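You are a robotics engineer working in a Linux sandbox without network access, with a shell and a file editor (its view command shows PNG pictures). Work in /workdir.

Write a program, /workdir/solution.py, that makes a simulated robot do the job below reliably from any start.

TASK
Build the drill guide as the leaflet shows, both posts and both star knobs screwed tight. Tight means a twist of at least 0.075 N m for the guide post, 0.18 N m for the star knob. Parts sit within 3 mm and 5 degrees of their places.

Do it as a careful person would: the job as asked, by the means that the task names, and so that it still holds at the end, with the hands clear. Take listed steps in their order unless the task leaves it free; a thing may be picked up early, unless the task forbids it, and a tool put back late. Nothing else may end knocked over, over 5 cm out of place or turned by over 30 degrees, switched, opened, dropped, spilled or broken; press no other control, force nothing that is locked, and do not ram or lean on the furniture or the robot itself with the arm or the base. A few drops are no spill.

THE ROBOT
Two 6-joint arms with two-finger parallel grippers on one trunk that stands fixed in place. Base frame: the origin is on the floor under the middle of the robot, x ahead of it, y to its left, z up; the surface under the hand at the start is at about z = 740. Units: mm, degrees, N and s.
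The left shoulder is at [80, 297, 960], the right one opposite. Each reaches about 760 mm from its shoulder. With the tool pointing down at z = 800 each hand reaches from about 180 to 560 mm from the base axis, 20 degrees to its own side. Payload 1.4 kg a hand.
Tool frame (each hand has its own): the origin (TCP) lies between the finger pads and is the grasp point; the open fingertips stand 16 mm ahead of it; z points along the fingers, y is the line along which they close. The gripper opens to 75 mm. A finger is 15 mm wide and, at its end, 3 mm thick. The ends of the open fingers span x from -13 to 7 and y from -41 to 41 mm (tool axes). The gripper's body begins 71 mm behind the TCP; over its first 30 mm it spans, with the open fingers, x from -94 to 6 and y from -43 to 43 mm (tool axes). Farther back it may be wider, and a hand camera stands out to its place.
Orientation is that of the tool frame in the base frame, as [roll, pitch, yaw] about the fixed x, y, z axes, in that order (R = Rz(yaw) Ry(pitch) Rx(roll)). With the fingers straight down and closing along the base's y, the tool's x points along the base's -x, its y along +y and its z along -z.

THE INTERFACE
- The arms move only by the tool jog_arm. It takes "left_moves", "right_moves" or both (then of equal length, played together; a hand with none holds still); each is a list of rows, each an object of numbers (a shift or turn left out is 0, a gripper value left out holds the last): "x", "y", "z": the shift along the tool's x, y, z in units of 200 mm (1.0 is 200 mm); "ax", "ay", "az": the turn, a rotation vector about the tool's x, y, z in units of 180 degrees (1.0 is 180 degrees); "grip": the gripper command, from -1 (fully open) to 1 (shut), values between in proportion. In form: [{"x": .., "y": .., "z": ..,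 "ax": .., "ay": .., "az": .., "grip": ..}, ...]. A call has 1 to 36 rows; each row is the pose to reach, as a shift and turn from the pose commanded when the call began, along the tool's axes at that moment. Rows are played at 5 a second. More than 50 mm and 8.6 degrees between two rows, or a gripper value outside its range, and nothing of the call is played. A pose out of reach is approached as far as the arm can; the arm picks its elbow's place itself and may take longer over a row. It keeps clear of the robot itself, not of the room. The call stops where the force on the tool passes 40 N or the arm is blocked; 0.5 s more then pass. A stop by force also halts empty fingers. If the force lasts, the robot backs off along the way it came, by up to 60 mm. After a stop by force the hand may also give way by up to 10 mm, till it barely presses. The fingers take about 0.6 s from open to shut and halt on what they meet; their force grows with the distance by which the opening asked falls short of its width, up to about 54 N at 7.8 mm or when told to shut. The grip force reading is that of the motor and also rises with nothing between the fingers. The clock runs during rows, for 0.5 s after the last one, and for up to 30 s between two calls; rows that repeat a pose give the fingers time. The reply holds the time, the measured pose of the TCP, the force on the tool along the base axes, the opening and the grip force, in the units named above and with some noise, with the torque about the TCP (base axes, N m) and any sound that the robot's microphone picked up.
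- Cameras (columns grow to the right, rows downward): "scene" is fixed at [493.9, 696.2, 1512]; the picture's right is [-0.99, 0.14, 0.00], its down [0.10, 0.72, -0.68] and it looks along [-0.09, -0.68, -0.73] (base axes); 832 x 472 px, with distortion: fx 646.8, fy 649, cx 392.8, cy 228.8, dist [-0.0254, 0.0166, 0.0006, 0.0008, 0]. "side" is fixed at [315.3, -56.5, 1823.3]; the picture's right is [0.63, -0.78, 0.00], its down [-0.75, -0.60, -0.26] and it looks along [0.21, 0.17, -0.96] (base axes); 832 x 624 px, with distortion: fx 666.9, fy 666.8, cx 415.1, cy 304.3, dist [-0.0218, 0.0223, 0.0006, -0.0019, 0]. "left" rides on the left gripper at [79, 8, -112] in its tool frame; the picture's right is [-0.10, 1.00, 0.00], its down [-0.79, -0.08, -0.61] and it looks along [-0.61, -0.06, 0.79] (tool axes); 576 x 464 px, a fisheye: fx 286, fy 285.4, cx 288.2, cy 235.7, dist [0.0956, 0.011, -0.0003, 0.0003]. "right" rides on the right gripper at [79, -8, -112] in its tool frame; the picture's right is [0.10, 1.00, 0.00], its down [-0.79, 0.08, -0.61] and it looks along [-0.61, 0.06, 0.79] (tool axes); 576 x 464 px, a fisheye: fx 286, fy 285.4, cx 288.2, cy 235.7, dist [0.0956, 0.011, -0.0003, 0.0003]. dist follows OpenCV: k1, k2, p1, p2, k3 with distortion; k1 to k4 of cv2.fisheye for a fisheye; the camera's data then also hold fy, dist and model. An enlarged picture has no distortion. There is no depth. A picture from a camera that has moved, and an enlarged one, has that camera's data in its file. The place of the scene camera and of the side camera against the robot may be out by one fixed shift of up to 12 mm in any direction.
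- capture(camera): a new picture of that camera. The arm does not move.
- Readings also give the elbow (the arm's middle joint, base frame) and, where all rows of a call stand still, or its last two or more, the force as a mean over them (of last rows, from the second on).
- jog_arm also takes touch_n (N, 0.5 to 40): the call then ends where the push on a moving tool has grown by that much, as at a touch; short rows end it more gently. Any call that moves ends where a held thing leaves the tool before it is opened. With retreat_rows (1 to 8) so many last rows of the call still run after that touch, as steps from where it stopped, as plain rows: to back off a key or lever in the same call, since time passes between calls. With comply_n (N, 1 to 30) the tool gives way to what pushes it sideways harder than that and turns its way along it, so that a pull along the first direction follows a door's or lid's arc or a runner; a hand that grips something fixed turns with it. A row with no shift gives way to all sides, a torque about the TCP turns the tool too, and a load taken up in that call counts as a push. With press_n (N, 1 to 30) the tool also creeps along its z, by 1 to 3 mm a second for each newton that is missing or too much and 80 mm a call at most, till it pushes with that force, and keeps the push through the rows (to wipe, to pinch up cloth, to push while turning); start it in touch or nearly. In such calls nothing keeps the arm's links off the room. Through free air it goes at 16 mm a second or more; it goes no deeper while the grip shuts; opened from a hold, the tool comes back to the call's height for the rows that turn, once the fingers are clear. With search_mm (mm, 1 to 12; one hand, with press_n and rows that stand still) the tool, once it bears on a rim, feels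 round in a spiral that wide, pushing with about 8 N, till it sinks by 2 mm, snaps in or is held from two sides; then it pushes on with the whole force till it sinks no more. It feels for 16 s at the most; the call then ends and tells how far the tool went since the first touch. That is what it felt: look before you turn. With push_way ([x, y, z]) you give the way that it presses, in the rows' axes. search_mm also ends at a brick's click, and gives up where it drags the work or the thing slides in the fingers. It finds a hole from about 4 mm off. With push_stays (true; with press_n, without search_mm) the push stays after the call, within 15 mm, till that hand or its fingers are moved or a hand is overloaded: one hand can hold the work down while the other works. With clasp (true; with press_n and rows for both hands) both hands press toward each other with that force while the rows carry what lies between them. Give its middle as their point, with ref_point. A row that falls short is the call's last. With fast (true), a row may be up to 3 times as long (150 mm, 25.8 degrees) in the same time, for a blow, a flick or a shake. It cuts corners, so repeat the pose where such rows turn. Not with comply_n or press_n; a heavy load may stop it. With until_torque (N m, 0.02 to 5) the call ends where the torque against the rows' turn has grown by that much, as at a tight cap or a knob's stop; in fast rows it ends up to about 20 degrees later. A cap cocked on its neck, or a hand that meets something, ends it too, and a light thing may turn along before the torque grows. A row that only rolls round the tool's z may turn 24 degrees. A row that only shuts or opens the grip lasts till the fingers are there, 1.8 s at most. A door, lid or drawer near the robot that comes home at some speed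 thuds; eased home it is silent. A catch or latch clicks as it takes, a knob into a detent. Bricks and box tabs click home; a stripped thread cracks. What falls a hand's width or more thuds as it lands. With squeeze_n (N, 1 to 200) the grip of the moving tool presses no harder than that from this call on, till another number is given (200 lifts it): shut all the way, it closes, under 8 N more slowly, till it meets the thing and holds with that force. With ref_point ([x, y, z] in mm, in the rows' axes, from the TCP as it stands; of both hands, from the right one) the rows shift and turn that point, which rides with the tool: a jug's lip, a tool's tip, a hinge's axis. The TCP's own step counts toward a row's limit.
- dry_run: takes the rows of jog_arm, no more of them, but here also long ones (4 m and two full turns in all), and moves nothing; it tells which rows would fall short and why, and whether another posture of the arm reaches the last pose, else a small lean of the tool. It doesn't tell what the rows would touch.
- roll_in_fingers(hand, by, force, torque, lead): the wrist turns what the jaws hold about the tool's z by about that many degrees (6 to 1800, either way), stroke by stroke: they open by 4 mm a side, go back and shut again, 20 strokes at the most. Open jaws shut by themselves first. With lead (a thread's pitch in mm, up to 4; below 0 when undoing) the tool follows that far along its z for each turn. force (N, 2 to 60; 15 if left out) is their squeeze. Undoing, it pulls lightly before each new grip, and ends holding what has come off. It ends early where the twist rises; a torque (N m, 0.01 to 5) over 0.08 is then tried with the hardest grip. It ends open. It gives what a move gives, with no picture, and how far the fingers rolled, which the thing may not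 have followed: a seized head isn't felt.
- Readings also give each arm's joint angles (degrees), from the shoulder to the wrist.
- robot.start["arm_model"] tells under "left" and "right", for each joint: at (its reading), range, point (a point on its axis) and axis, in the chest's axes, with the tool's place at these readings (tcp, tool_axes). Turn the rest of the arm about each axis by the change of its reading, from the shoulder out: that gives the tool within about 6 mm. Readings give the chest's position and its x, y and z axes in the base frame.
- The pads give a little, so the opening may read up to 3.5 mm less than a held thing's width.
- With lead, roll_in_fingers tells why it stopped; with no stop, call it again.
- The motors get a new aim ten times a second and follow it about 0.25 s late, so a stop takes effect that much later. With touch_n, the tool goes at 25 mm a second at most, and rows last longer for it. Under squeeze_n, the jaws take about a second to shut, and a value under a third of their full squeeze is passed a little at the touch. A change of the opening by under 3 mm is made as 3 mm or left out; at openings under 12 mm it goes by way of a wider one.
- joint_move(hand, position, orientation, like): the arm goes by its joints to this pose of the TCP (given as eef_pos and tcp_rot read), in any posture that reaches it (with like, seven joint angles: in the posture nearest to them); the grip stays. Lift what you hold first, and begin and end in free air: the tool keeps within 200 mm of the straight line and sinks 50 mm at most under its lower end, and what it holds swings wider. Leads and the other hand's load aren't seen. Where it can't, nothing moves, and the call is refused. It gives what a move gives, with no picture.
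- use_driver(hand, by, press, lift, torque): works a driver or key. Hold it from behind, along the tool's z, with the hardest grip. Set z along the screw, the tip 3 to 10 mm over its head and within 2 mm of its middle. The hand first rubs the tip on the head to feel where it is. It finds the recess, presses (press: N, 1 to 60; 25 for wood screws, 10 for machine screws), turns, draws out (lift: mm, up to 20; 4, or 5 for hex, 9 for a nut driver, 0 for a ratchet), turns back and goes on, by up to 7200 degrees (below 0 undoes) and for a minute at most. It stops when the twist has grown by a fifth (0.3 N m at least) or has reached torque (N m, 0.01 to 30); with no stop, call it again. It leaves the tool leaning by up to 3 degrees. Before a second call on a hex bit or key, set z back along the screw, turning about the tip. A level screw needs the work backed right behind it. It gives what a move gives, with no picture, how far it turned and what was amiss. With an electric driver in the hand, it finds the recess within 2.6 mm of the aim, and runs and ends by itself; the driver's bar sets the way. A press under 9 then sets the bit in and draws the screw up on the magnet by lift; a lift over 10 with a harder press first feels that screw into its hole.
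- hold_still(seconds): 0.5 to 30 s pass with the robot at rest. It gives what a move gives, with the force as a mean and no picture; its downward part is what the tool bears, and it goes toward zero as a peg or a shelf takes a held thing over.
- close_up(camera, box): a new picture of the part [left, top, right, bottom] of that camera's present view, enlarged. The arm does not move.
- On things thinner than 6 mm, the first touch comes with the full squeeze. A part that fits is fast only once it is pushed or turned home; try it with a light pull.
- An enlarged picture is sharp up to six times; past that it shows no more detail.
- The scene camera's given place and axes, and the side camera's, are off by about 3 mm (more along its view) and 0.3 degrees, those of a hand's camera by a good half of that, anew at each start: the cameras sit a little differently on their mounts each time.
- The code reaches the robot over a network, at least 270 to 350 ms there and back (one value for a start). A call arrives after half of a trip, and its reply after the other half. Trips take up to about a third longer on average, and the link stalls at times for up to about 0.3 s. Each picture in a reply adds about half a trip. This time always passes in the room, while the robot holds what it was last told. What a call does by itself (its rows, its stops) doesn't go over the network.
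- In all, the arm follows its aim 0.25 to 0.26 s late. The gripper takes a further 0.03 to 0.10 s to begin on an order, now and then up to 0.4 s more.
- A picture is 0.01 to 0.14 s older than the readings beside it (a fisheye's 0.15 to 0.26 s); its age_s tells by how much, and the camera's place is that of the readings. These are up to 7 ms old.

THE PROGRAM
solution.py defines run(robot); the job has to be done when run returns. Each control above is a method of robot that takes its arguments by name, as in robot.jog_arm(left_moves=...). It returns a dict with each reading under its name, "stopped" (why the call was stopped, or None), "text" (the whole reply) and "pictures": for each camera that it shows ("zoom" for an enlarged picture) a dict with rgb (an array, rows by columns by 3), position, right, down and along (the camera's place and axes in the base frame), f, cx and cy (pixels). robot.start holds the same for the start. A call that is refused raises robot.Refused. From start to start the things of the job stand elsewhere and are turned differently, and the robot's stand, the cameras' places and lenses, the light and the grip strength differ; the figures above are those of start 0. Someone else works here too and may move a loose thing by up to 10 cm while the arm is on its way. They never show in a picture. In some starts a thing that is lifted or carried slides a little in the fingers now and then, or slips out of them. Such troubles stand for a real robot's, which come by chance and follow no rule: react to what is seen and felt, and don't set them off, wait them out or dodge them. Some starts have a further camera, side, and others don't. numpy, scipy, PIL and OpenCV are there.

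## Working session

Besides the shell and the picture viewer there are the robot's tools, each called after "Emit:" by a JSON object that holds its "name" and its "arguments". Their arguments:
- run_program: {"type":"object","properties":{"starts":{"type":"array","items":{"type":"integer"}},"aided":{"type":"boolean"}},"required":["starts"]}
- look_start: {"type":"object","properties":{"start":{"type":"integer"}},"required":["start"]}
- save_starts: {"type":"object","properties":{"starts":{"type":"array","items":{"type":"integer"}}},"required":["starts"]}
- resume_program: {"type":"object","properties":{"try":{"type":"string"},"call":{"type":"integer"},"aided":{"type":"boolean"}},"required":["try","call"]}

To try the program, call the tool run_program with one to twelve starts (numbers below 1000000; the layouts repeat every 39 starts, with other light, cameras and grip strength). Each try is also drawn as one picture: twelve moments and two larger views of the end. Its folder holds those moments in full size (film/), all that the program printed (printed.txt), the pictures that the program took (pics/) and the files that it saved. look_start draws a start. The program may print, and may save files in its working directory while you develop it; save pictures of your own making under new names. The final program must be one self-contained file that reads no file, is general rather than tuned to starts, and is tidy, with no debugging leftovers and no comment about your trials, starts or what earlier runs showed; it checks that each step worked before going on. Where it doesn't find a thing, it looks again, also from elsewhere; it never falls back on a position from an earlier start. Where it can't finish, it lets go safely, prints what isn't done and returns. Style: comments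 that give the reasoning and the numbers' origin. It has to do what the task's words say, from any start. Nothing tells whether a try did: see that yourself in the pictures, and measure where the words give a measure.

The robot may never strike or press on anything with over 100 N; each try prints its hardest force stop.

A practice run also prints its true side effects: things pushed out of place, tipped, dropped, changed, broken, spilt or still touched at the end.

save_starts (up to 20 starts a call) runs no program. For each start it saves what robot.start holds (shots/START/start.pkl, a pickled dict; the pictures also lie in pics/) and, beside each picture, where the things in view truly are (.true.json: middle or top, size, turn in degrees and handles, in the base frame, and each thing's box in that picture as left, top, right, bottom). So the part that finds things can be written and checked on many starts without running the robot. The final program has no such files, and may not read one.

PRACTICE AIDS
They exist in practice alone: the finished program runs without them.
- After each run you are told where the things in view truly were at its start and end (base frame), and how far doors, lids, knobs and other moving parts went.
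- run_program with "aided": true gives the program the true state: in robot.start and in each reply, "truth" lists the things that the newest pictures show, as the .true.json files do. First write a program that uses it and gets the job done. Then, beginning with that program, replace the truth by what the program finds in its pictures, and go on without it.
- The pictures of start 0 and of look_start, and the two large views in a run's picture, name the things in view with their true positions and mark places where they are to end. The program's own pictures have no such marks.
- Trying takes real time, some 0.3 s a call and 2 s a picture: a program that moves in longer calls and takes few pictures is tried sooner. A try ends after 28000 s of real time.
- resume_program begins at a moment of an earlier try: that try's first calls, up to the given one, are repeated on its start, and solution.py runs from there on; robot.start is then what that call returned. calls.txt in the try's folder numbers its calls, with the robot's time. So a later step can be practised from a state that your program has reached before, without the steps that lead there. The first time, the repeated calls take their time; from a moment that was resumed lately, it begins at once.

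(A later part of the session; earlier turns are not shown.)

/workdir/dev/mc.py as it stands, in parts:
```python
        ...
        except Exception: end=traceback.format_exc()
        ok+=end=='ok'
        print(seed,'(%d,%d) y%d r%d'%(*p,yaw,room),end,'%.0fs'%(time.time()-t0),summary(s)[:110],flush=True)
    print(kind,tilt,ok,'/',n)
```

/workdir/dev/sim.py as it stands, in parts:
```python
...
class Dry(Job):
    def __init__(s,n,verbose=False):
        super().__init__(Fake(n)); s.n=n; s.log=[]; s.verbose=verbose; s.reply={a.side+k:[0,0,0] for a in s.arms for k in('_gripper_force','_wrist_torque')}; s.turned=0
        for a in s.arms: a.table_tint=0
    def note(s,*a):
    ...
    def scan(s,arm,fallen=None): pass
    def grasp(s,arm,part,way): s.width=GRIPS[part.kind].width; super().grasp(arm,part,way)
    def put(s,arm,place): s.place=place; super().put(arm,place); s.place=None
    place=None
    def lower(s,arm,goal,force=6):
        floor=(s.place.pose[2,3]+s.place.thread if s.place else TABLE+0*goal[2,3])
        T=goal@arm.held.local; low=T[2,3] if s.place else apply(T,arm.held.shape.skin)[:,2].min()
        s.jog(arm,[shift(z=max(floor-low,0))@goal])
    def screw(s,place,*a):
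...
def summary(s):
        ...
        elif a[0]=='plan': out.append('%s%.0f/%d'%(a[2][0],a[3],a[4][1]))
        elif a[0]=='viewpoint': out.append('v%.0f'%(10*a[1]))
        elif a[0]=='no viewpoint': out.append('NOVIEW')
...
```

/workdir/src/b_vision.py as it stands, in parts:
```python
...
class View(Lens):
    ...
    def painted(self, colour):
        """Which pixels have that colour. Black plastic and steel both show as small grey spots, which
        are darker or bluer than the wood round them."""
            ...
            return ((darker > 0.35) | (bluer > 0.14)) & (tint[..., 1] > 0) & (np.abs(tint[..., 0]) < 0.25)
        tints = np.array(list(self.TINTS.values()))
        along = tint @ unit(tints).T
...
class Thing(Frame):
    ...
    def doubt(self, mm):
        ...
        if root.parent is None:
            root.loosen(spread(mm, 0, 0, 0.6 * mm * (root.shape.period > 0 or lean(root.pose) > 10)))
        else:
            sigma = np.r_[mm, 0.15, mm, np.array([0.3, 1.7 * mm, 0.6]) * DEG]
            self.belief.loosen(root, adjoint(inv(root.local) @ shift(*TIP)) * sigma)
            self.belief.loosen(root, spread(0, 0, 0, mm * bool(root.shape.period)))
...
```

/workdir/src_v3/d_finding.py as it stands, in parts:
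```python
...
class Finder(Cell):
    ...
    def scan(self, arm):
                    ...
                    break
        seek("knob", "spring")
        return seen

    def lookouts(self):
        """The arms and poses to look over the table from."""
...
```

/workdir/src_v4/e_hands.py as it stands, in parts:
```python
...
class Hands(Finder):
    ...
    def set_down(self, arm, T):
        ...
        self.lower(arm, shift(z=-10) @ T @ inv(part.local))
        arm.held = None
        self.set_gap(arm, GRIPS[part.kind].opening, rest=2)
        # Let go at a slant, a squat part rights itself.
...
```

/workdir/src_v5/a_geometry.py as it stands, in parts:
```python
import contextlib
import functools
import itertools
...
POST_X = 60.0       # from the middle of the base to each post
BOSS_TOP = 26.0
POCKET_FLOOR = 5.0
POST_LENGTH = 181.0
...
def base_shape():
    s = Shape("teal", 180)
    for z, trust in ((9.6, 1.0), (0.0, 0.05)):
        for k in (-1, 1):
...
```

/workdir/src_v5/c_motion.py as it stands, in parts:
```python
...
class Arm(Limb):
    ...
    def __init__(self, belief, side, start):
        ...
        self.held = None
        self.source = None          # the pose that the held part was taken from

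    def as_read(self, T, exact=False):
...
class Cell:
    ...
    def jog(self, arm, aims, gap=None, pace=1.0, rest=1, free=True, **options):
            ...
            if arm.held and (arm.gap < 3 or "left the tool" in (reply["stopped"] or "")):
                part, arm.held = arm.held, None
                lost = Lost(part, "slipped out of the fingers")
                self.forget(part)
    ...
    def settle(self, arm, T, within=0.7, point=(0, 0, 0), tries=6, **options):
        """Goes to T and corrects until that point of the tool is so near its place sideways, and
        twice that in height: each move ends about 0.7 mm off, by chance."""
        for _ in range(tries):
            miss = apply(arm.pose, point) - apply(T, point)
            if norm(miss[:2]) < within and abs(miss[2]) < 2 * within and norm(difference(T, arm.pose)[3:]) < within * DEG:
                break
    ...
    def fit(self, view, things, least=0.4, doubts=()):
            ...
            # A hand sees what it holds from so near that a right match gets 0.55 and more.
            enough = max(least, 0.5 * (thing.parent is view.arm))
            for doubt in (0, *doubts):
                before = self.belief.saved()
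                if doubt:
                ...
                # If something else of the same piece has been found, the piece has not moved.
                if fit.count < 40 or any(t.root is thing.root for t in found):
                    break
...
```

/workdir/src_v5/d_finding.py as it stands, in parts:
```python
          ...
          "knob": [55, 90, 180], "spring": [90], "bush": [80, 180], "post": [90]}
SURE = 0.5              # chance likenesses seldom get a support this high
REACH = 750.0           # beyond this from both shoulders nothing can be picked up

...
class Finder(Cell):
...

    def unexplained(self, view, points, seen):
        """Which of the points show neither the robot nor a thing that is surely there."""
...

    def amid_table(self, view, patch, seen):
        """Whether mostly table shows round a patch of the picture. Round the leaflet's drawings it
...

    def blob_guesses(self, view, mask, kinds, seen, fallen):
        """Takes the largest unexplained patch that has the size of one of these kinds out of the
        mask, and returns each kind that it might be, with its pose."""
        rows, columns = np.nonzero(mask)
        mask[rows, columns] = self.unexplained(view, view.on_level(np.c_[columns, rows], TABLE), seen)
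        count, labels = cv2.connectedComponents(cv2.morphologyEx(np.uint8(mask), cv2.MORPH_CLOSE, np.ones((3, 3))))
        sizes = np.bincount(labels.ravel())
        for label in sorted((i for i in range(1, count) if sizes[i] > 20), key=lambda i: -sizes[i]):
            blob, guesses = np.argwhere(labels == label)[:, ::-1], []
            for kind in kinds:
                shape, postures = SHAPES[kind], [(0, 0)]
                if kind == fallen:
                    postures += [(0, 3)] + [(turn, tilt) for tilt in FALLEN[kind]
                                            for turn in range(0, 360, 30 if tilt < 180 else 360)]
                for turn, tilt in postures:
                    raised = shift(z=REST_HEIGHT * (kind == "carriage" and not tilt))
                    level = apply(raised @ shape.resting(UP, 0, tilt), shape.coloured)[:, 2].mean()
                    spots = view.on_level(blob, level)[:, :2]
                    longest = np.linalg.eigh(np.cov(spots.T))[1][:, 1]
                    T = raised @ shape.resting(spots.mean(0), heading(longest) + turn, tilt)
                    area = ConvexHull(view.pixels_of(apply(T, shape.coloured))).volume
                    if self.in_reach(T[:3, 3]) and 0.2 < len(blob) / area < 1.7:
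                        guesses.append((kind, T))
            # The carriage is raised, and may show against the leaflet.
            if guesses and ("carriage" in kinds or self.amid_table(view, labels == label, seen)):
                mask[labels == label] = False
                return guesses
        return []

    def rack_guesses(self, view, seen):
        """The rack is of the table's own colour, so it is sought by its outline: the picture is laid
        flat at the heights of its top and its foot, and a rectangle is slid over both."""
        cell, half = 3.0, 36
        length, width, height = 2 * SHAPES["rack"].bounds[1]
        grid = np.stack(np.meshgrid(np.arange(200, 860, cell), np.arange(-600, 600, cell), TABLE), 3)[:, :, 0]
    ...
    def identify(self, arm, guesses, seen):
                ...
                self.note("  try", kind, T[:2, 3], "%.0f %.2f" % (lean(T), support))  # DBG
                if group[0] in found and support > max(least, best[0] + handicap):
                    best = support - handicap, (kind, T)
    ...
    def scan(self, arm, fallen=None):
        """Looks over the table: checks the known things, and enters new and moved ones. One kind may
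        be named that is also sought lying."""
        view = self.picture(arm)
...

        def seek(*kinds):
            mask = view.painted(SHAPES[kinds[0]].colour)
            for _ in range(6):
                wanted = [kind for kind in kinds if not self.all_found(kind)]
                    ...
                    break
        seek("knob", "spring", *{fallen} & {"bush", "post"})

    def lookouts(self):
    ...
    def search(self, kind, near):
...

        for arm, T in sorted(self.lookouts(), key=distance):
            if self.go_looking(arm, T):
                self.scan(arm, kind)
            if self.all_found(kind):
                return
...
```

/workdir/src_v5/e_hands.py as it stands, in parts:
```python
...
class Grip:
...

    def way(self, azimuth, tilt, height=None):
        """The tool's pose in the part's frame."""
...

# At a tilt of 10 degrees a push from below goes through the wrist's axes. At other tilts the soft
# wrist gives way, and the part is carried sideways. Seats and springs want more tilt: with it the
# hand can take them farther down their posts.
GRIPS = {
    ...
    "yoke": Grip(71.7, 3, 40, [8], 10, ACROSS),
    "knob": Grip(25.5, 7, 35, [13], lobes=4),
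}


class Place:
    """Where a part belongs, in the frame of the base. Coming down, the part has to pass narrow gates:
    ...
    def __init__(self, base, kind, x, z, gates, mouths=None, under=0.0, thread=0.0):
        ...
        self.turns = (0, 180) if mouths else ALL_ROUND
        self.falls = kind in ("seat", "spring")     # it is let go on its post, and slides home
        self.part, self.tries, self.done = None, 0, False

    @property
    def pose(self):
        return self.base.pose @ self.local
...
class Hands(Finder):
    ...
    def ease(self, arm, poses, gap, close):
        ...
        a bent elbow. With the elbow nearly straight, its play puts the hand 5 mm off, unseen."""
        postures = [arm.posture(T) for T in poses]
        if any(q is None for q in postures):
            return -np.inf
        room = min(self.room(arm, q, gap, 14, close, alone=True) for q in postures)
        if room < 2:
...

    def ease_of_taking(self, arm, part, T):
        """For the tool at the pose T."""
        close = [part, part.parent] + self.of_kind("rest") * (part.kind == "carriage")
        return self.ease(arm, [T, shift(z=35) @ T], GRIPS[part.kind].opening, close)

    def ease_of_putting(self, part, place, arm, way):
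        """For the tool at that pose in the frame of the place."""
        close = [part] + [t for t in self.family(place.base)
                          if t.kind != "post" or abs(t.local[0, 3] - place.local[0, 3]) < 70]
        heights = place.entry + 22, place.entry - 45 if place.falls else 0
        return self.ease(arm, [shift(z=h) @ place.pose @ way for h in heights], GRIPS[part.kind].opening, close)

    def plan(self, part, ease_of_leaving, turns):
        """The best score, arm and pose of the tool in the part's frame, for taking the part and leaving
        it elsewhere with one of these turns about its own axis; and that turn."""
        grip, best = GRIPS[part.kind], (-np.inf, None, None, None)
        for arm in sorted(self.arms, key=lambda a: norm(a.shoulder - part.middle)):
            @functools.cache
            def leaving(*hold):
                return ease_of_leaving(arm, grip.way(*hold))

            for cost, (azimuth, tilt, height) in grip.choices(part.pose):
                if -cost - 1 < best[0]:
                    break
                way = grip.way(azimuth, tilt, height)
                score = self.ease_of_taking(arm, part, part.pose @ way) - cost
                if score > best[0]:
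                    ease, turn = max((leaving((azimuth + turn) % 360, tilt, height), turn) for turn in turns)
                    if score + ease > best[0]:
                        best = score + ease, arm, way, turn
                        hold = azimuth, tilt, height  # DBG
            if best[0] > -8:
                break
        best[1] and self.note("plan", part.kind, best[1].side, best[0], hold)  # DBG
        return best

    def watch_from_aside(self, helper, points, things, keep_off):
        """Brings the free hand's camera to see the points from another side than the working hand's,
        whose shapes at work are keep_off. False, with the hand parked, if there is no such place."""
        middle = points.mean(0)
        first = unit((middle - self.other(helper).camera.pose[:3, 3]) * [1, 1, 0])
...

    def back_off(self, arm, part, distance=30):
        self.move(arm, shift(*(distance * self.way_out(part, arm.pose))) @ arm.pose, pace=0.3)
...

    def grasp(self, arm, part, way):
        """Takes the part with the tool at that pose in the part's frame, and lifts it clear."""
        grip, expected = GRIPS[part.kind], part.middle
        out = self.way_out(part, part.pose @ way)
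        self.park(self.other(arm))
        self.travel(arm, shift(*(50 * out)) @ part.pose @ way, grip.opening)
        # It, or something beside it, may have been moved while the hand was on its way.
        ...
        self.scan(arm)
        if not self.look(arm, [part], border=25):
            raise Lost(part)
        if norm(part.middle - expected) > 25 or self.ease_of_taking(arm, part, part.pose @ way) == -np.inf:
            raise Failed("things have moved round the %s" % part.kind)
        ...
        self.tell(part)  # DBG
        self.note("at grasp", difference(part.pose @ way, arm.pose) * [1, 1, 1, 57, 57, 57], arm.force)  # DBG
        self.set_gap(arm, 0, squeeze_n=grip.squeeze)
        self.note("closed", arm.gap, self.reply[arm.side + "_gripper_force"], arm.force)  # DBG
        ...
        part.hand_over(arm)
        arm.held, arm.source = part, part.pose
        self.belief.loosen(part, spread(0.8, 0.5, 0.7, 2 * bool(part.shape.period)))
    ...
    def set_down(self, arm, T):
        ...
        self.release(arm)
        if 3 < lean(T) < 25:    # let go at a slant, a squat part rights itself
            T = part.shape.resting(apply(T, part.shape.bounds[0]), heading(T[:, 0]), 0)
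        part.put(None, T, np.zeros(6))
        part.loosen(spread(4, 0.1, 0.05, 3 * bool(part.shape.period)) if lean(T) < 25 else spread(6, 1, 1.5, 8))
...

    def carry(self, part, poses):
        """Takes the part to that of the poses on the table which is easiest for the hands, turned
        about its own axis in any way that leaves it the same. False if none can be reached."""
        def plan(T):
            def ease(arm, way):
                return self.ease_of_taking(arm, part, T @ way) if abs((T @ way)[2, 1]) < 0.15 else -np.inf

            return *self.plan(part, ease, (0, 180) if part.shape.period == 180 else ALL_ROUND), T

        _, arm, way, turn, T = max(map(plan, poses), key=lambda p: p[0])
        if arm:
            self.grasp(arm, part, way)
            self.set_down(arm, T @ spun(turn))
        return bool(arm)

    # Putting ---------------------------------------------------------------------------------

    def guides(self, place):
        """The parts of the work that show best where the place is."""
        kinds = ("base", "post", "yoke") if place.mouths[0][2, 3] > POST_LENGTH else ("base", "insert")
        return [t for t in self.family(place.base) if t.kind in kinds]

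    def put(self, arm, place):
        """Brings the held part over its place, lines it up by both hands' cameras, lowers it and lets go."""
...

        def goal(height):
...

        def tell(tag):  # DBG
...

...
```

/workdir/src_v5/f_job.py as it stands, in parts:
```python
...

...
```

View /workdir/pics/m.png

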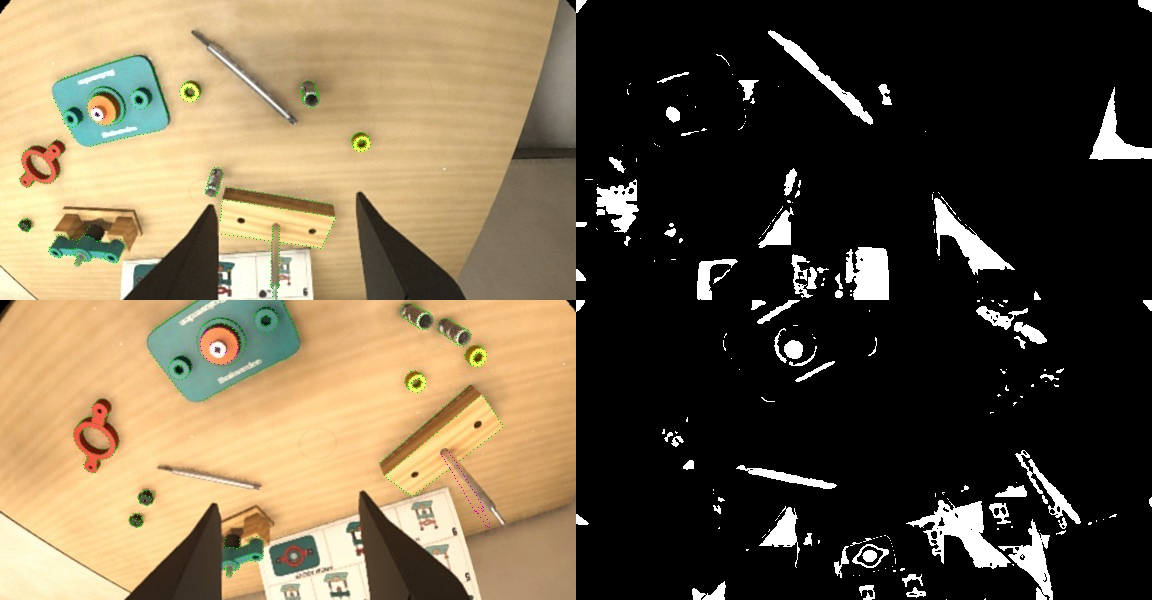

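```bash
cd /workdir; python3 - <<'E'
from ed import *
# ---- vision
between('b_vision.py','''        """Which pixels have that colour.''','''        tints = np.array(list''','''        """Which pixels have that colour. Black plastic and steel both show as small dark grey spots;
        steel may also mirror the ceiling, and then is only bluer than the wood round it."""
        tint = self.tint - self.arm.table_tint
        if colour not in self.TINTS:
            size = int(55 * self.f[0] / (self.arm.camera.pose[2, 3] - TABLE))     # 55 mm on the table
            patch = np.ones((size, size), np.uint8)
            spots = cv2.morphologyEx(self.log.mean(2), cv2.MORPH_BLACKHAT, patch) > 0.35
            if colour == "steel":
                spots |= cv2.morphologyEx(tint[..., 1].clip(0), cv2.MORPH_TOPHAT, patch) > 0.13
            return spots & (tint[..., 1] > 0) & (np.abs(tint[..., 0]) < 0.25)
''')
sub('b_vision.py','''lean(root.pose) > 10)))
''','''lean(root.pose) > 10)))
            if root.kind == "rack" and self.kind == "post":     # it stands loosely in its hole
                self.belief.loosen(self, spread(0, 0, 1, 0))
''')
# ---- motion
sub('c_motion.py','''        twice that in height: each move ends about 0.7 mm off, by chance."""
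        for _ in range(tries):
            miss = apply(arm.pose, point) - apply(T, point)
''','''        twice that in height: each move ends about 0.7 mm off, by chance. Corrections add up, so it
        gives up where something holds the hand back with more than the joints' usual friction."""
        for tried in range(tries):
            miss = apply(arm.pose, point) - apply(T, point)
            if tried and arm.force @ unit(miss) > 10:
                self.note("  HELD BACK", miss, arm.force)  # DBG
                break
''')
sub('c_motion.py','''            enough = max(least, 0.5 * (thing.parent is view.arm))
            for doubt in (0, *doubts):
''','''            # The other hand sees it too poorly to move it far.
            own = thing.parent is view.arm
            enough = max(least, 0.5 * own)
            for doubt in (0,) if thing.parent is self.other(view.arm) else (0, *doubts):
''')
sub('c_motion.py','''                if fit.count < 40 or any(''','''                if (fit.count < 40 and not own) or any(''')
# ---- finding
sub('d_finding.py','REACH = 750.0 ','REACH = 720.0 ')
between('d_finding.py','    def unexplained(','    def amid_table','''    def unexplained(self, view, points, seen, through=None):
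        """Which of the points show neither the robot nor a thing that is surely there, of another
        kind than the one named."""
        arm, eye = view.arm, view.arm.camera.pose[:3, 3]
        known = [(t.shape, t.pose) for t in self.things if t.kind != through
                 and (t in seen or t.root.proof > SURE or t.parent in seen + self.arms or t.kind == "rest")]
        return ~(hidden(points, eye, arm.solids()[:3], 3) | hidden(points, eye, known, 4)
                 | hidden(points, eye, self.other(arm).solids(), 25))

''')
between('d_finding.py','    def blob_guesses(','    def rack_guesses','''    def blob_guesses(self, view, mask, kinds, seen, fallen):
        """Takes the largest unexplained patch that has the size of one of these kinds out of the
        mask, and returns each kind that it might be, with its pose."""
        bases = self.of_kind("base") if fallen and fallen.kind in kinds and "base" not in kinds else []
        rows, columns = np.nonzero(mask)
        mask[rows, columns] = self.unexplained(view, view.on_level(np.c_[columns, rows], TABLE), seen, bases and "base")
        count, labels = cv2.connectedComponents(cv2.morphologyEx(np.uint8(mask), cv2.MORPH_CLOSE, np.ones((3, 3))))
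        sizes = np.bincount(labels.ravel())
        for label in sorted((i for i in range(1, count) if sizes[i] > 20), key=lambda i: -sizes[i]):
            blob, guesses = np.argwhere(labels == label)[:, ::-1], []
            centre = view.on_level([blob.mean(0)], TABLE + PLATE + 8)
            on_plate = any(base.shape.distance(apply(inv(base.pose), centre - 10 * UP)) < 0 for base in bases)
            for kind in kinds:
                shape, postures = SHAPES[kind], [(0, 0)] * (kind not in ("bush", "post") and not on_plate)
                if fallen and kind == fallen.kind and norm(centre[0] - fallen.near)[:2] < fallen.radius:
                    postures += [(0, 3)] * (kind != "post") + [
                        (turn, tilt) for tilt in FALLEN[kind] for turn in range(0, 360, 30 if tilt < 180 else 360)
                        if turn % 180 == 90 or kind not in ("post", "spring")]
                for turn, tilt in postures:
                    raised = shift(z=PLATE * on_plate + REST_HEIGHT * (kind == "carriage" and not tilt))
                    level = apply(raised @ shape.resting(UP, 0, tilt), shape.coloured)[:, 2].mean()
                    spots = view.on_level(blob, level)[:, :2]
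                    longest = np.linalg.eigh(np.cov(spots.T))[1][:, 1]
                    T = raised @ shape.resting(spots.mean(0), heading(longest) + turn, tilt)
                    area = ConvexHull(view.pixels_of(apply(T, shape.coloured))).volume
                    if self.in_reach(T[:3, 3]) and 0.2 < len(blob) / area < 1.7:
                        guesses.append((kind, T))
            # The carriage is raised, and may show against the leaflet.
            if guesses and ("carriage" in kinds or self.amid_table(view, labels == label, seen)):
                mask[labels == label] = False
                return guesses
        return []

'''.replace('norm(centre[0] - fallen.near)[:2]','norm((centre[0] - fallen.near)[:2])'))
sub('a_geometry.py','BOSS_TOP = 26.0\n','PLATE = 9.6         # the thickness of the base\nBOSS_TOP = 26.0\n')
sub('a_geometry.py','((9.6, 1.0), (0.0, 0.05))','((PLATE, 1.0), (0.0, 0.05))')
sub('d_finding.py','''support > max(least, best[0] + handicap):''','''support - handicap > max(least, best[0]):''')
sub('d_finding.py','''        """Looks over the table: checks the known things, and enters new and moved ones. One kind may
        be named that is also sought lying."""''','''        """Looks over the table: checks the known things, and enters new and moved ones. What may have
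        fallen is also sought lying."""''')
sub('d_finding.py','''
        def seek(*kinds):
''','''        for thing in standing:
            # Before a doubtful thing is sought elsewhere, its own place gets a closer look.
            if (thing.proof < SURE and not thing.fitted and view.within(view.pixels_of([thing.middle]), 20)[0]
                    and not hidden(thing.middle[None], arm.camera.pose[:3, 3], arm.solids()[:3])[0]):
                seen += self.look(arm, [thing], border=20, doubts=(4,))

        def seek(*kinds):
''')
sub('d_finding.py','''        seek("knob", "spring", *{fallen} & {"bush", "post"})
''','''        seek("knob", "spring")
        if fallen and SHAPES[fallen.kind].colour == "steel":
            seek(fallen.kind)
''')
sub('d_finding.py','''        for arm, T in sorted(self.lookouts(), key=distance):
            if self.go_looking(arm, T):
                self.scan(arm, kind)
''','''        for i, (arm, T) in enumerate(sorted(self.lookouts(), key=distance)):
            if self.go_looking(arm, T):
                self.scan(arm, Fallen(kind, near, 250 + 50 * i))
''')
sub('d_finding.py','''SURE = 0.5 ''','''Fallen = collections.namedtuple("Fallen", "kind near radius")      # and where it is likely to lie
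SURE = 0.5 ''')
sub('a_geometry.py','import contextlib\n','import collections\nimport contextlib\n')
# ---- hands
between('e_hands.py','    def way(self, azimuth','\n\n# At a tilt of 10','''    def way(self, azimuth, tilt, height=None, short=0):
        """The tool's pose in the part's frame. The fingers may stop some mm short of the hold."""
        c, s = np.cos(tilt * DEG), np.sin(tilt * DEG)
        if height is None and self.low is None:     # a post: its top is to stay 13 mm from the gripper
            height = POST_LENGTH - 46 / c - TIP[2] * c
        elif height is None:    # the fingertip's lowest corner is 4 mm beyond TIP and 6 mm aside
            height = self.low + 4 * c + 6 * s
        return tool_pose(UP * height, azimuth, tilt) @ shift(z=-TIP[2] - short)

    def off_flat(self, azimuth):
        """How far the part will turn in fingers that close on it at this azimuth."""
        return ((azimuth - self.flat + 30) % 60 - 30) * bool(self.lobes)

    def fallen_holds(self, shape, T):
        """The holds on a part that lies: from above, nearly level, and clear of the table."""
        tips = [(x, side * (self.opening / 2 + y), 16) for x in (-6, 6) for y in (0, 2.6) for side in (-1, 1)]
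        for azimuth, tilt, height in itertools.product(self.azimuths, range(-180, 180, 6), self.waists):
            tool = T @ self.way(azimuth, tilt, height)
            if tool[2, 2] < -0.55 and abs(tool[2, 1]) < 0.52:
                short = max(int(np.ceil((apply(tool, tips)[:, 2].min() - TABLE - 1.2) / tool[2, 2])), 0)
                # The pads still have to reach beyond the part's axis.
                if (4 - short) * abs(np.sin(tilt * DEG)) + 6 * abs(np.cos(tilt * DEG)) > 2.5 and short < 7:
                    half = (self.width + self.lobes) / 2 + 1.5
                    fingers = [(SHAPES["finger" + sign], tool @ shift(0, y, -short)) for sign, y in (("+", half), ("-", -half))]
                    if clearance(fingers, [(shape, T)], 1) > 0.3:
                        yield azimuth, tilt, height, short

    def choices(self, part, putting):
        """The cost, and the arguments for way(), of each hold on the part; cheapest first. The hand's
        tilt counts as it will be when the part is put in, or else as it is when it is taken."""
        T = part.pose
        holds = itertools.product(self.azimuths, TILTS, [None], [0]) if lean(T) < 12 else self.fallen_holds(part.shape, T)
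        costs = []
        for hold in holds:
            tool = T @ self.way(*hold)
            tilt = (hold[1] - self.tilt) / 12 if putting or lean(T) < 12 else (180 - lean(tool)) / 25
            costs.append((tilt ** 2 + (self.off_flat(hold[0]) / 7) ** 2 + (tool[2, 1] / 0.2) ** 2, hold))
        return sorted(costs, key=lambda pair: pair[0])
''')
sub('e_hands.py','''        self.falls = kind in ("seat", "spring")     # it is let go on its post, and slides home
        self.part, self.tries, self.done = None, 0, False
''','''        self.falls = kind in ("seat", "spring")     # it is let go on its post, and slides home
        # The height down to which the hand has to be able to follow the part, at least.
        self.followed = self.entry - 45 if self.falls else 35 * (kind == "carriage")
        self.part, self.tries, self.stuck, self.done = None, 0, 0, False
''')
between('e_hands.py','    def ease_of_taking(','    def watch_from_aside','''    def ease_of_taking(self, arm, part, T):
        """For the tool at the pose T."""
        close = [part, part.parent] + self.of_kind("rest") * (part.kind == "carriage")
        return self.ease(arm, [T, self.stand_off(part, T), shift(z=35) @ T], GRIPS[part.kind].opening, close)

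    def touched(self, part, place):
        """What the fingers and the part come close to at the place: all of the work but the far post."""
        return [part] + [t for t in self.family(place.base)
                         if t.kind != "post" or abs(t.local[0, 3] - place.local[0, 3]) < 70]

    def ease_of_putting(self, part, place, arm, way):
        """For the tool at that pose in the frame of the place."""
        poses = [shift(z=height) @ place.pose @ way for height in (place.entry + 22, place.followed)]
        return self.ease(arm, poses, GRIPS[part.kind].opening, self.touched(part, place))

    def planner(self, part, ease_of_leaving, turns, putting):
        """Returns a function that plans how to take the part, from wherever it then is, and leave it with
        one of these turns about its own axis. A plan is its score, the arm, the tool's pose in the part's
        frame, and the turn."""
        grip = GRIPS[part.kind]

        @functools.cache
        def leaving(arm, *hold):
            return ease_of_leaving(arm, grip.way(*hold))

        def plan():
            best, choices = (-np.inf, None, None, None), grip.choices(part, putting)
            for arm in sorted(self.arms, key=lambda a: norm(a.shoulder - part.middle)):
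                for cost, (azimuth, *others) in choices:
                    if -cost - 1 < best[0] or cost > 50:
                        break
                    way = grip.way(azimuth, *others)
                    score = self.ease_of_taking(arm, part, part.pose @ way) - cost
                    if score > best[0]:
                        azimuth -= grip.off_flat(azimuth)
                        ease, turn = max((leaving(arm, (azimuth + turn) % 360, *others), turn) for turn in turns)
                        if score + ease > best[0]:
                            best = score + ease, arm, way, turn
                            hold = azimuth, *others  # DBG
                if best[0] > -8:
                    break
            best[1] and self.note("plan" if putting else "relay", part.kind, best[1].side, best[0], hold)  # DBG
            return best

        return plan

''')
sub('e_hands.py','''    def back_off(self''','''    def stand_off(self, part, T):
        """Where the hand first looks at the part, before it goes to T. In a new posture it may be 12 mm
        off, so the fingertips stay above the top of a post."""
        far = 80 if part.kind == "post" and T[2, 2] < -0.9 else 50
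        return shift(*(far * self.way_out(part, T))) @ T

    def back_off(self''')
sub('e_hands.py','''        self.travel(arm, shift(*(50 * out)) @ part.pose @ way, grip.opening)''','''        self.travel(arm, self.stand_off(part, part.pose @ way), grip.opening)''')
sub('e_hands.py','''        if not self.look(arm, [part], border=25):
            raise Lost(part)
        if norm''','''        if not self.look(arm, [part], border=25, doubts=(6,)):
            raise Lost(part)
        if norm''')
sub('e_hands.py','''[1, 1, 1, 57, 57, 57], arm.force)  # DBG
        self.set_gap(arm, 0''','''[1, 1, 1, 57, 57, 57], arm.force, "err", arm.pose[:3, 3] - arm.read[:3, 3])  # DBG
        self.set_gap(arm, 0''')
between('e_hands.py','    def carry(self','    # Putting ---','''    def carry(self, part, T):
        """Takes the part to the pose T on the table, turned about its own axis in any way that leaves
        it the same. False if no hand can."""
        def ease(arm, way):
            return self.ease_of_taking(arm, part, T @ way) if abs((T @ way)[2, 1]) < 0.15 else -np.inf

        _, arm, way, turn = self.planner(part, ease, (0, 180) if part.shape.period == 180 else ALL_ROUND, False)()
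        if arm:
            self.grasp(arm, part, way)
            self.set_down(arm, T @ spun(turn))
        return bool(arm)

''')
sub('e_hands.py','''        def goal(height):
            return shift(z=height) @ place.pose @ spun(turn) @ inv(part.local)
''','''        def target():
            """If the part keeps landing on the rim, the pictures err to one side; so the next tries are
            1 mm back, ahead, to the left and to the right, as the hand points."""
            way = -unit(arm.pose[:3, 0] * [1, 1, 0])
            back, left = ((0, 0), (0, 0), (-1, 0), (1, 0), (0, 1), (0, -1))[place.stuck % 6]
            return shift(*(back * way + left * cross(UP, way))) @ place.pose @ spun(turn)

        def goal(height):
            return shift(z=height) @ target() @ inv(part.local)
'''.replace('back, left =','ahead, left =').replace('(back * way','(ahead * way'))
sub('e_hands.py','''            T = inv(place.pose @ spun(turn)) @ part.pose
            ends''','''            T = inv(target()) @ part.pose
            ends''')
between('e_hands.py','''        if place.falls:
            # The hand can follow''','''        gates = list(place.gates)''','''        if place.followed:
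            # The hand can follow only until the top of a post nears the gripper.
            lowest, close = place.gates[-1][0] - 6, self.touched(part, place)
            while lowest > 0 and (q := arm.posture(goal(lowest - 2), 2)) is not None and self.room(arm, q, None, 10, close) > 7:
                lowest -= 2
        deepest = lowest - 8 * (lowest <= place.thread)     # a part that is taken home is pressed there
''')
sub('e_hands.py','else lowest - 8 * (not place.falls)))','else deepest))')
sub('e_hands.py','self.lower(arm, goal(lowest - 8), 10)','self.lower(arm, goal(deepest), 10)')
sub('e_hands.py','''                gates.pop(0)
''','''                gates, place.stuck = gates[1:], 0
''')
sub('e_hands.py','''            if not seen or aside() > 4 or attempt > 7:
''','''            astray = aside() > 4
            place.stuck += 1
            if not seen or astray or attempt > 7:
''')
sub('e_hands.py','''arm.posture(shift(z=35) @ T) is not None and arm.bend''','''arm.posture(self.stand_off(part, T)) is not None and arm.bend''')
sub('e_hands.py','''        self.travel(arm, shift(*(30 * self.way_out(part, way(0)))) @ way(0), grip.opening)''','''        self.travel(arm, self.stand_off(part, way(0)), grip.opening)''')
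# ---- job
sub('f_job.py','self.carry(base, [T])','self.carry(base, T)')
between('f_job.py','    def rearrange(','    def build_in','''    def rearrange(self, part, plan):
        """Lays a part that can't be built in as it lies somewhere handier: upright if a hand can do
        that, and else where the plan for it is best. The table leaves the hand about 85 degrees to
        swing through, so a part that is upside down is laid on its side first."""
        standing = {"post": (), "carriage": (), "spring": (0,), "bush": (0,)}.get(part.kind, (0, 10, 18))
        lying = [tilt for tilt in FALLEN[part.kind] if abs(tilt - 90) < 20 and lean(part.pose) > 45]
        spots = []
        for arm in sorted(self.arms, key=lambda a: norm(a.shoulder - part.middle)):
            side = np.sign(arm.shoulder[1])
            points = [np.array([x, side * y]) for x in range(280, 521, 40) for y in range(160, 481, 40)]
            spot = max(points, key=lambda p: self.free_room(part, part.shape.resting(p, 0, 0), 150)
                       - norm(p - [420, side * 300]) / 4)
            spots.append((spot, heading(arm.shoulder[:2] - spot) + 90))

        def poses(tilt):
            found = [part.shape.resting(spot, azimuth + turn, tilt)
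                     for spot, azimuth in spots for turn in range(0, 360, 45 if tilt else 360)]
            return [T for T in found if self.free_room(part, T, 12) > 10]

        def prospect(T):
            with self.belief.trial():
                part.put(None, T, np.zeros(6))
                return plan()[0]

        return (any(self.carry(part, T) for tilt in standing for T in poses(tilt))
                or any(self.carry(part, T) for tilt in lying for T in sorted(poses(tilt), key=prospect, reverse=True)))

    def fetch(self, place):
        """Returns the arm that holds a part for the place, picking one up if need be."""
        for arm in self.arms:
            if arm.held:
                return arm
        # A part is laid elsewhere once if the hold on it would be very poor, and again if there is none.
        for least in (-30, -np.inf, -np.inf, None):
            if not self.loose(place.kind):
                self.search(place.kind, place.pose[:3, 3])
            parts = self.loose(place.kind)
            # One that hangs in the work has to be dealt with first.
            parts = [part for part in parts if part.root is place.base] or parts
            plans = {part: self.planner(part, functools.partial(self.ease_of_putting, part, place), place.turns, True)
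                     for part in parts}
            (score, arm, way, _), part = max(((plans[part](), part) for part in parts), key=lambda pair: pair[0][0])
            if least is None or score > least or not self.rearrange(part, plans[part]):
                break
        if arm is None:
            raise Lost(part, "can't be brought to its place from where it seems to be")
        self.grasp(arm, part, way)
        return arm

''')
E
./build.sh; cd dev; python3 - <<'E'
s=open('sim.py').read()
s=s.replace("        elif a[0]=='viewpoint'","        elif a[0]=='relay': out.append('R%s%.0f/%d'%(a[2][0],a[3],a[4][1]))\n        elif a[0]=='viewpoint'")
s=s.replace("s.turned=0\n        for a in s.arms: a.table_tint=0","s.turned=0\n        for a in s.arms: a.table_tint=0")
s=s.replace("def grasp(s,arm,part,way): s.width=GRIPS[part.kind].width; super().grasp(arm,part,way)","""def grasp(s,arm,part,way):
        g=GRIPS[part.kind]; s.width=g.width; super().grasp(arm,part,way)
        part.local=part.local@spun(g.off_flat(round(heading(way[:3,1])-90)))
    def rearrange(s,part,plan):
        def quiet():
            n=len(s.log); r=plan(); del s.log[n:]; return r
        return super().rearrange(part,quiet)""")
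open('sim.py','w').write(s)
E
(timeout 560 python3 mc.py post 90 10 > /tmp/mc_post.txt 2>&1 &); timeout 500 python3 mc.py carriage 90 8; sleep 20; cat /tmp/mc_post.txt
```

```text
0 (523,-11) y10 r17 ok 10s r-33/66 Rr-14/-42 l-17/54 v3
1 (502,-159) y48 r15 ok 8s r-43/84 Rr-5/102 r-22/54 v3
2 (567,-71) y98 r16 GAVE UP 9s [FAILED the carriage can't be brought to its place from where it seems to be] [FAILED the carriage is nowhere 
3 (534,-140) y268 r21 ok 7s Rr-8/-60 r-16/54 v3
4 (631,-78) y218 r30 ok 7s r-33/60 Rl-22/-54 l-16/54 v3
5 (440,-118) y17 r6 ok 2s r-22/60 v3
6 (481,-116) y305 r3 ok 6s Rr-11/-60 r-16/54 v3
7 (525,-92) y91 r61 ok 7s Rr-22/102 r-16/54 v3
carriage 90.0 7 / 8
0 (641,196) y195 r8 GAVE UP 5s [FAILED the post can't be brought to its place from where it seems to be] [FAILED the post is nowhere to be se
1 (422,110) y197 r7 ok 1s l-27/-42 v2
2 (694,85) y38 r17 GAVE UP 5s [FAILED the post can't be brought to its place from where it seems to be] [FAILED the post is nowhere to be se
3 (492,55) y236 r23 ok 2s l-23/-36 NOVIEW
4 (482,278) y348 r24 ok 4s l-41/-60 Rl-2/90 l-17/60 v3
5 (563,184) y19 r2 ok 5s Rl-14/114 l-19/60 v3
6 (495,173) y18 r10 ok 5s Rl-6/108 l-20/60 v3
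7 (579,311) y286 r16 ok 5s l-61/-66 Rl-15/-72 l-20/60 v3
8 (421,103) y38 r19 ok 4s l-54/84 Rl-4/102 l-17/60 v2
9 (335,110) y257 r6 ok 5s r-34/72 Rr-8/90 r-19/60 v2
post 90.0 8 / 10
```

```bash
cd /workdir; python3 - <<'E'
from ed import *
sub('e_hands.py','''    "knob": Grip(25.5, 7, 35, [13], lobes=4),
}
''','''    "knob": Grip(25.5, 7, 35, [13], lobes=4),
}
# To move it about on the table, a fallen carriage is held by its chuck, and a post by either end too.
SHIFTING_GRIPS = dict(GRIPS, carriage=Grip(29.2, 28, 54, [32]), post=Grip(12, None, 54, [30, 85, 135]))
''')
sub('e_hands.py','''    def ease_of_taking(self, arm, part, T):''','''    def ease_of_taking(self, arm, part, grip, T):''')
sub('e_hands.py','shift(z=35) @ T], GRIPS[part.kind].opening, close)','shift(z=35) @ T], grip.opening, close)')
sub('e_hands.py','''    def planner(self, part, ease_of_leaving, turns, putting):''','''    def planner(self, part, grip, ease_of_leaving, turns, putting):''')
sub('e_hands.py','''        grip = GRIPS[part.kind]

        @functools.cache''','''        @functools.cache''')
sub('e_hands.py','self.ease_of_taking(arm, part, part.pose @ way) - cost','self.ease_of_taking(arm, part, grip, part.pose @ way) - cost')
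sub('e_hands.py','''    def grasp(self, arm, part, way):''','''    def grasp(self, arm, part, grip, way):''')
sub('e_hands.py','''        grip, expected = GRIPS[part.kind], part.middle
        out = self.way_out(part, part.pose @ way)
''','''        expected, out = part.middle, self.way_out(part, part.pose @ way)
''')
sub('e_hands.py','self.ease_of_taking(arm, part, part.pose @ way) == -np.inf','self.ease_of_taking(arm, part, grip, part.pose @ way) == -np.inf')
sub('e_hands.py','arm.held, arm.source = part, part.pose','arm.held, arm.grip, arm.source = part, grip, part.pose')
sub('e_hands.py','''        part, arm.held = arm.held, None
        self.set_gap(arm, GRIPS[part.kind].opening, rest=2)''','''        arm.held = None
        self.set_gap(arm, arm.grip.opening, rest=2)''')
sub('c_motion.py','''        self.source = None          # the pose that the held part was taken from
''','''        self.grip = self.source = None      # how it is held, and the pose that it was taken from
''')
between('e_hands.py','''        def ease(arm, way):
            return self.ease_of_taking''','''        return bool(arm)''','''        grip, two_sided = SHIFTING_GRIPS[part.kind], part.shape.period == 180

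        def ease(arm, way):
            """A round part can be turned so that the fingers open level."""
            return self.ease_of_taking(arm, part, grip, T @ way) if two_sided or abs((T @ way)[2, 1]) < 0.15 else -np.inf

        _, arm, way, turn = self.planner(part, grip, ease, (0, 180) if two_sided else ALL_ROUND, False)()
        if arm:
            self.grasp(arm, part, grip, way)
            self.set_down(arm, T @ spun(turn))
''')
sub('f_job.py','''            plans = {part: self.planner(part, functools.partial(self.ease_of_putting, part, place), place.turns, True)
''','''            plans = {part: self.planner(part, grip, functools.partial(self.ease_of_putting, part, place), place.turns, True)
''')
sub('f_job.py','''        # A part is laid elsewhere once''','''        grip = GRIPS[place.kind]
        # A part is laid elsewhere once''')
sub('f_job.py','self.grasp(arm, part, way)','self.grasp(arm, part, grip, way)')
sub('f_job.py','''            if arm.held:
                return arm
        grip''','''            if arm.held:
                return arm
        grip''')
s=open('dev/sim.py').read()
s=s.replace("""def grasp(s,arm,part,way):
        g=GRIPS[part.kind]; s.width=g.width; super().grasp(arm,part,way)""","""def grasp(s,arm,part,g,way):
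        s.width=g.width; super().grasp(arm,part,g,way)""")
open('dev/sim.py','w').write(s)
s=open('dev/mc.py').read()
s=s.replace("        print(seed,","        if end!='ok' or os.environ.get('V'): print(seed,").replace("ok+=end=='ok'","ok+=end=='ok'; relays+=sum(a[0]=='relay' for a in s.log); worst=max(worst,time.time()-t0); holds+=[a[4][1] for a in s.log if a[0]=='plan'][-1:]").replace("; ok=0","; ok=relays=worst=0; holds=[]").replace("print(kind,tilt,ok,'/',n)","print(kind,tilt,ok,'/',n,'relays',relays,'worst %.0fs'%worst,dict(collections.Counter(holds)))")
open('dev/mc.py','w').write(s)
E
./build.sh; cd dev; (for a in "post 90 16" "seat 90 12" "seat 180 6" "spring 90 12" "knob 180 8" "knob 90 8"; do timeout 280 python3 mc.py $a; done > /tmp/mc_a.txt 2>&1 &); for a in "carriage 90 16" "insert 90 8" "insert 180 6" "bush 80 12" "bush 180 6" "knob 55 8"; do timeout 200 python3 mc.py $a; done 2>&1 | cut -c1-170; sleep 15; cut -c1-170 /tmp/mc_a.txt
```

```text
Still running in the background as job /tmp/bash_jobs.1000/8dba29c986ff (pid 7371).
```

```bash
cat /tmp/bash_jobs.1000/8dba29c986ff/stdout /tmp/bash_jobs.1000/8dba29c986ff/stderr; cat /tmp/mc_a.txt | tail -4 | cut -c1-170
```

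```text
carriage 90.0 16 / 16 relays 13 worst 14s {54: 14, 60: 2}
4 (632,78) y218 r4 GAVE UP 12s [FAILED the bush can't be brought to its place from where it seems to be] [FAILED the bush is nowhere to be se
bush 80.0 11 / 12 relays 5 worst 12s {-30: 2, 48: 8, 60: 1}
0 (474,17) y292 r50 GAVE UP 73s [FAILED the bush can't be brought to its place from where it seems to be] [FAILED the bush is nowhere to be se
1 (626,-22) y112 r35 GAVE UP 30s [FAILED the bush can't be brought to its place from where it seems to be] [FAILED the bush is nowhere to be se
2 (397,-104) y216 r6 GAVE UP 79s [FAILED the bush can't be brought to its place from where it seems to be] [FAILED the bush is nowhere to be se
knob 55.0 8 / 8 relays 1 worst 53s {-24: 1, 30: 1, -12: 1, 24: 2, -6: 1, 20: 1, 54: 1}
13 (734,327) y327 r7 GAVE UP 8s [FAILED the post can't be brought to its place from where it seems to be] [FAILED the post is nowhere to be se
post 90.0 15 / 16 relays 10 worst 8s {-42: 3, 78: 1, -36: 1, 60: 9, 72: 1}
5 (471,248) y19 r5 GAVE UP 49s [FAILED the seat can't be brought to its place from where it seems to be] [FAILED the seat is nowhere to be se
spring 90.0 12 / 12 relays 5 worst 14s {60: 8, 78: 1, 20: 1, 72: 1, 66: 1}
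13 (734,327) y327 r7 GAVE UP 8s [FAILED the post can't be brought to its place from where it seems to be] [FAILED the post is nowhere to be se
post 90.0 15 / 16 relays 10 worst 8s {-42: 3, 78: 1, -36: 1, 60: 9, 72: 1}
5 (471,248) y19 r5 GAVE UP 49s [FAILED the seat can't be brought to its place from where it seems to be] [FAILED the seat is nowhere to be se
spring 90.0 12 / 12 relays 5 worst 14s {60: 8, 78: 1, 20: 1, 72: 1, 66: 1}
```

```bash
cd /workdir; python3 - <<'E'
from ed import *
sub('e_hands.py','''        postures = [arm.posture(T) for T in poses]
        if any(q is None for q in postures):
            return -np.inf
''','''        if any(apply(poses[0], SHAPES[name].skin)[:, 2].min() < TABLE + 2 for name in ("camera", "gripper")):
            return -np.inf
        postures = list(itertools.takewhile(lambda q: q is not None, map(arm.posture, poses)))
        if len(postures) < len(poses):
            return -np.inf
''')
between('e_hands.py','    def planner(','    def watch_from_aside','''    def takes(self, part, grip, putting):
        """The grip's choices on the part as it is now, and how well an arm can take it by each."""
        T = part.pose
        return grip.choices(part, putting), functools.cache(
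            lambda arm, *hold: self.ease_of_taking(arm, part, grip, T @ grip.way(*hold)))

    def plan(self, part, grip, takes, leaving, turns):
        """How best to take the part and leave it with one of these turns about its own axis: the score,
        the arm, the tool's pose in the part's frame, and the turn. Leaving rates an arm and a hold."""
        best, (choices, taking) = (-np.inf, None, None, None), takes
        for arm in sorted(self.arms, key=lambda a: norm(a.shoulder - part.middle)):
            for cost, (azimuth, *others) in choices:
                if -cost - 1 < best[0] or cost > 50:
                    break
                score = taking(arm, azimuth, *others) - cost
                if score > best[0]:
                    aligned = azimuth - grip.off_flat(azimuth)
                    ease, turn = max((leaving(arm, (aligned + turn) % 360, *others), turn) for turn in turns)
                    if score + ease > best[0]:
                        best = score + ease, arm, grip.way(azimuth, *others), turn
                        hold = azimuth, *others  # DBG
            if best[0] > -8:
                break
        self.planned = best[1] and (part.kind, best[1].side, best[0], hold)  # DBG
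        return best

''')
between('e_hands.py','    def carry(self','    # Putting ---','''    def carry(self, part, poses):
        """Takes the part to the first of the poses on the table that a hand can bring it to, turned
        about its own axis in any way that leaves it the same. False if there is none."""
        grip, two_sided = SHIFTING_GRIPS[part.kind], part.shape.period == 180
        takes = self.takes(part, grip, False)
        for T in poses:
            @functools.cache
            def leaving(arm, *hold):
                tool = T @ grip.way(*hold)      # a round part can be turned so that the fingers open level
                return self.ease_of_taking(arm, part, grip, tool) if two_sided or abs(tool[2, 1]) < 0.15 else -np.inf

            _, arm, way, turn = self.plan(part, grip, takes, leaving, (0, 180) if two_sided else ALL_ROUND)
            if arm:
                self.note("relay", *self.planned, "to", T[:3, 3], "%.0f" % lean(T))  # DBG
                self.grasp(arm, part, grip, way)
                self.set_down(arm, T @ spun(turn))
                return True
        return False

''')
sub('e_hands.py','''        if 3 < lean(T) < 25:    # let go at a slant, a squat part rights itself
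            T = part.shape.resting(apply(T, part.shape.bounds[0]), heading(T[:, 0]), 0)
''','''        stable = LYING.get(part.kind, 0) * (lean(T) > 45)
        if 5 < abs(lean(T) - stable) < 40 and part.shape.period != 180:     # let go at a slant, it tips
            T = part.shape.resting(apply(T, part.shape.bounds[0]), heading(T[:, 2]) + 90, stable)
''')
sub('d_finding.py','''Fallen = collections''','''LYING = {kind: tilt for kind, tilts in FALLEN.items() for tilt in tilts if abs(tilt - 90) < 20}
Fallen = collections''')
sub('f_job.py','self.carry(base, T)','self.carry(base, [T])')
between('f_job.py','''        standing = {"post": ()''','''        spots = []''','''        standing = {"post": (), "carriage": (), "spring": (0,), "bush": (0,)}.get(part.kind, (0, 10, 18))
''')
between('f_job.py','''        return (any(self.carry''','    def fetch','''        if lean(part.pose) > 135:
            return self.carry(part, (T for tilt in (90, 100, 108) for T in poses(tilt)))
        return (self.carry(part, (T for tilt in standing for T in poses(tilt)))
                or lean(part.pose) > 45 and self.carry(part, sorted(poses(LYING[part.kind]), key=prospect, reverse=True)))

''')
between('f_job.py','''        grip = GRIPS[place.kind]''','''        if arm is None:''','''        grip = GRIPS[place.kind]

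        @functools.cache
        def leaving(part, arm, *hold):
            return self.ease_of_putting(part, place, arm, grip.way(*hold))

        def plan(part):
            return self.plan(part, grip, self.takes(part, grip, True), functools.partial(leaving, part), place.turns)

        # A part is laid elsewhere once if the hold on it would be very poor, and again if there is none.
        for least in (-30, -np.inf, -np.inf, None):
            if not self.loose(place.kind):
                self.search(place.kind, place.pose[:3, 3])
            parts = self.loose(place.kind)
            # One that hangs in the work has to be dealt with first.
            parts = [part for part in parts if part.root is place.base] or parts
            (score, arm, way, _), part = max(((plan(part), part) for part in parts), key=lambda pair: pair[0][0])
            arm and plan(part) and self.note("plan", *self.planned)  # DBG
            if least is None or score > least or not self.rearrange(part, plan):
                break
''')
sub('f_job.py','return plan()[0]','return plan(part)[0]')
s=open('dev/sim.py').read()
i=s.index("    def rearrange("); j=s.index("    def put(")
open('dev/sim.py','w').write(s[:i]+s[j:])
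E
./build.sh; cd dev; (for a in "seat 90 8" "seat 180 4"; do V=1 timeout 250 python3 mc.py $a; done > /tmp/mc_a.txt 2>&1 &); for a in "knob 180 4" "insert 90 4" ; do V=1 timeout 250 python3 mc.py $a; done 2>&1 | cut -c1-130; sleep 15; cut -c1-130 /tmp/mc_a.txt
```

```text
0 (447,-64) y292 r19 ok 11s Rr-14/144 r-19/60 v4
1 (414,-465) y112 r99 ok 7s Rr-13/-126 r-21/54 v4
2 (366,-206) y216 r99 ok 8s Rr-14/144 r-19/60 v4
3 (400,-125) y33 r27 ok 9s Rr-12/-126 r-21/54 v4
knob 180.0 4 / 4 relays 4 worst 11s {60: 2, 54: 2}
0 (401,114) y308 r8 ok 4s r-20/-36 NOVIEW
1 (353,131) y48 r22 ok 5s r-26/-36 NOVIEW
2 (398,165) y98 r41 ok 9s Rl-8/72 l-0/10 v3
3 (262,38) y264 r28 ok 27s Rr-18/102 r-15/54 v3
insert 90.0 4 / 4 relays 2 worst 27s {-36: 2, 10: 1, 54: 1}
0 (428,65) y292 r4 ok 11s Rl-9/-84 l-8/54 v4
1 (394,155) y197 r38 ok 5s l-56/-48 Rl-24/-48 l-1/28 v4
2 (337,251) y98 r11 ok 2s l-9/54 v3
3 (508,104) y0 r45 ok 2s l-15/66 v4
4 (350,105) y313 r7 ok 3s l-19/60 v4
5 (471,248) y19 r5 GAVE UP 8s [FAILED the seat can't be brought to its place from where it seems to be] [FAILED the seat is nowher
6 (274,54) y242 r19 ok 14s Rr-7/108 r-9/60 v4
7 (490,103) y108 r74 ok 2s l-23/78 v3
knob 90.0 8 / 8 relays 6 worst 13s {60: 3, 20: 3, 54: 2}
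60: 2, 78: 1}
0 (540,255) y195 r67 ok 6s Rl-13/-126 l-8/54 v4
1 (394,155) y197 r36 ok 8s Rl-13/-126 l-8/54 v4
2 (337,251) y98 r11 ok 7s Rl-15/-126 l-8/54 v3
3 (508,104) y0 r46 ok 7s Rl-13/-126 l-8/54 v3
seat 180.0 4 / 4 relays 4 worst 8s {54: 4}
```

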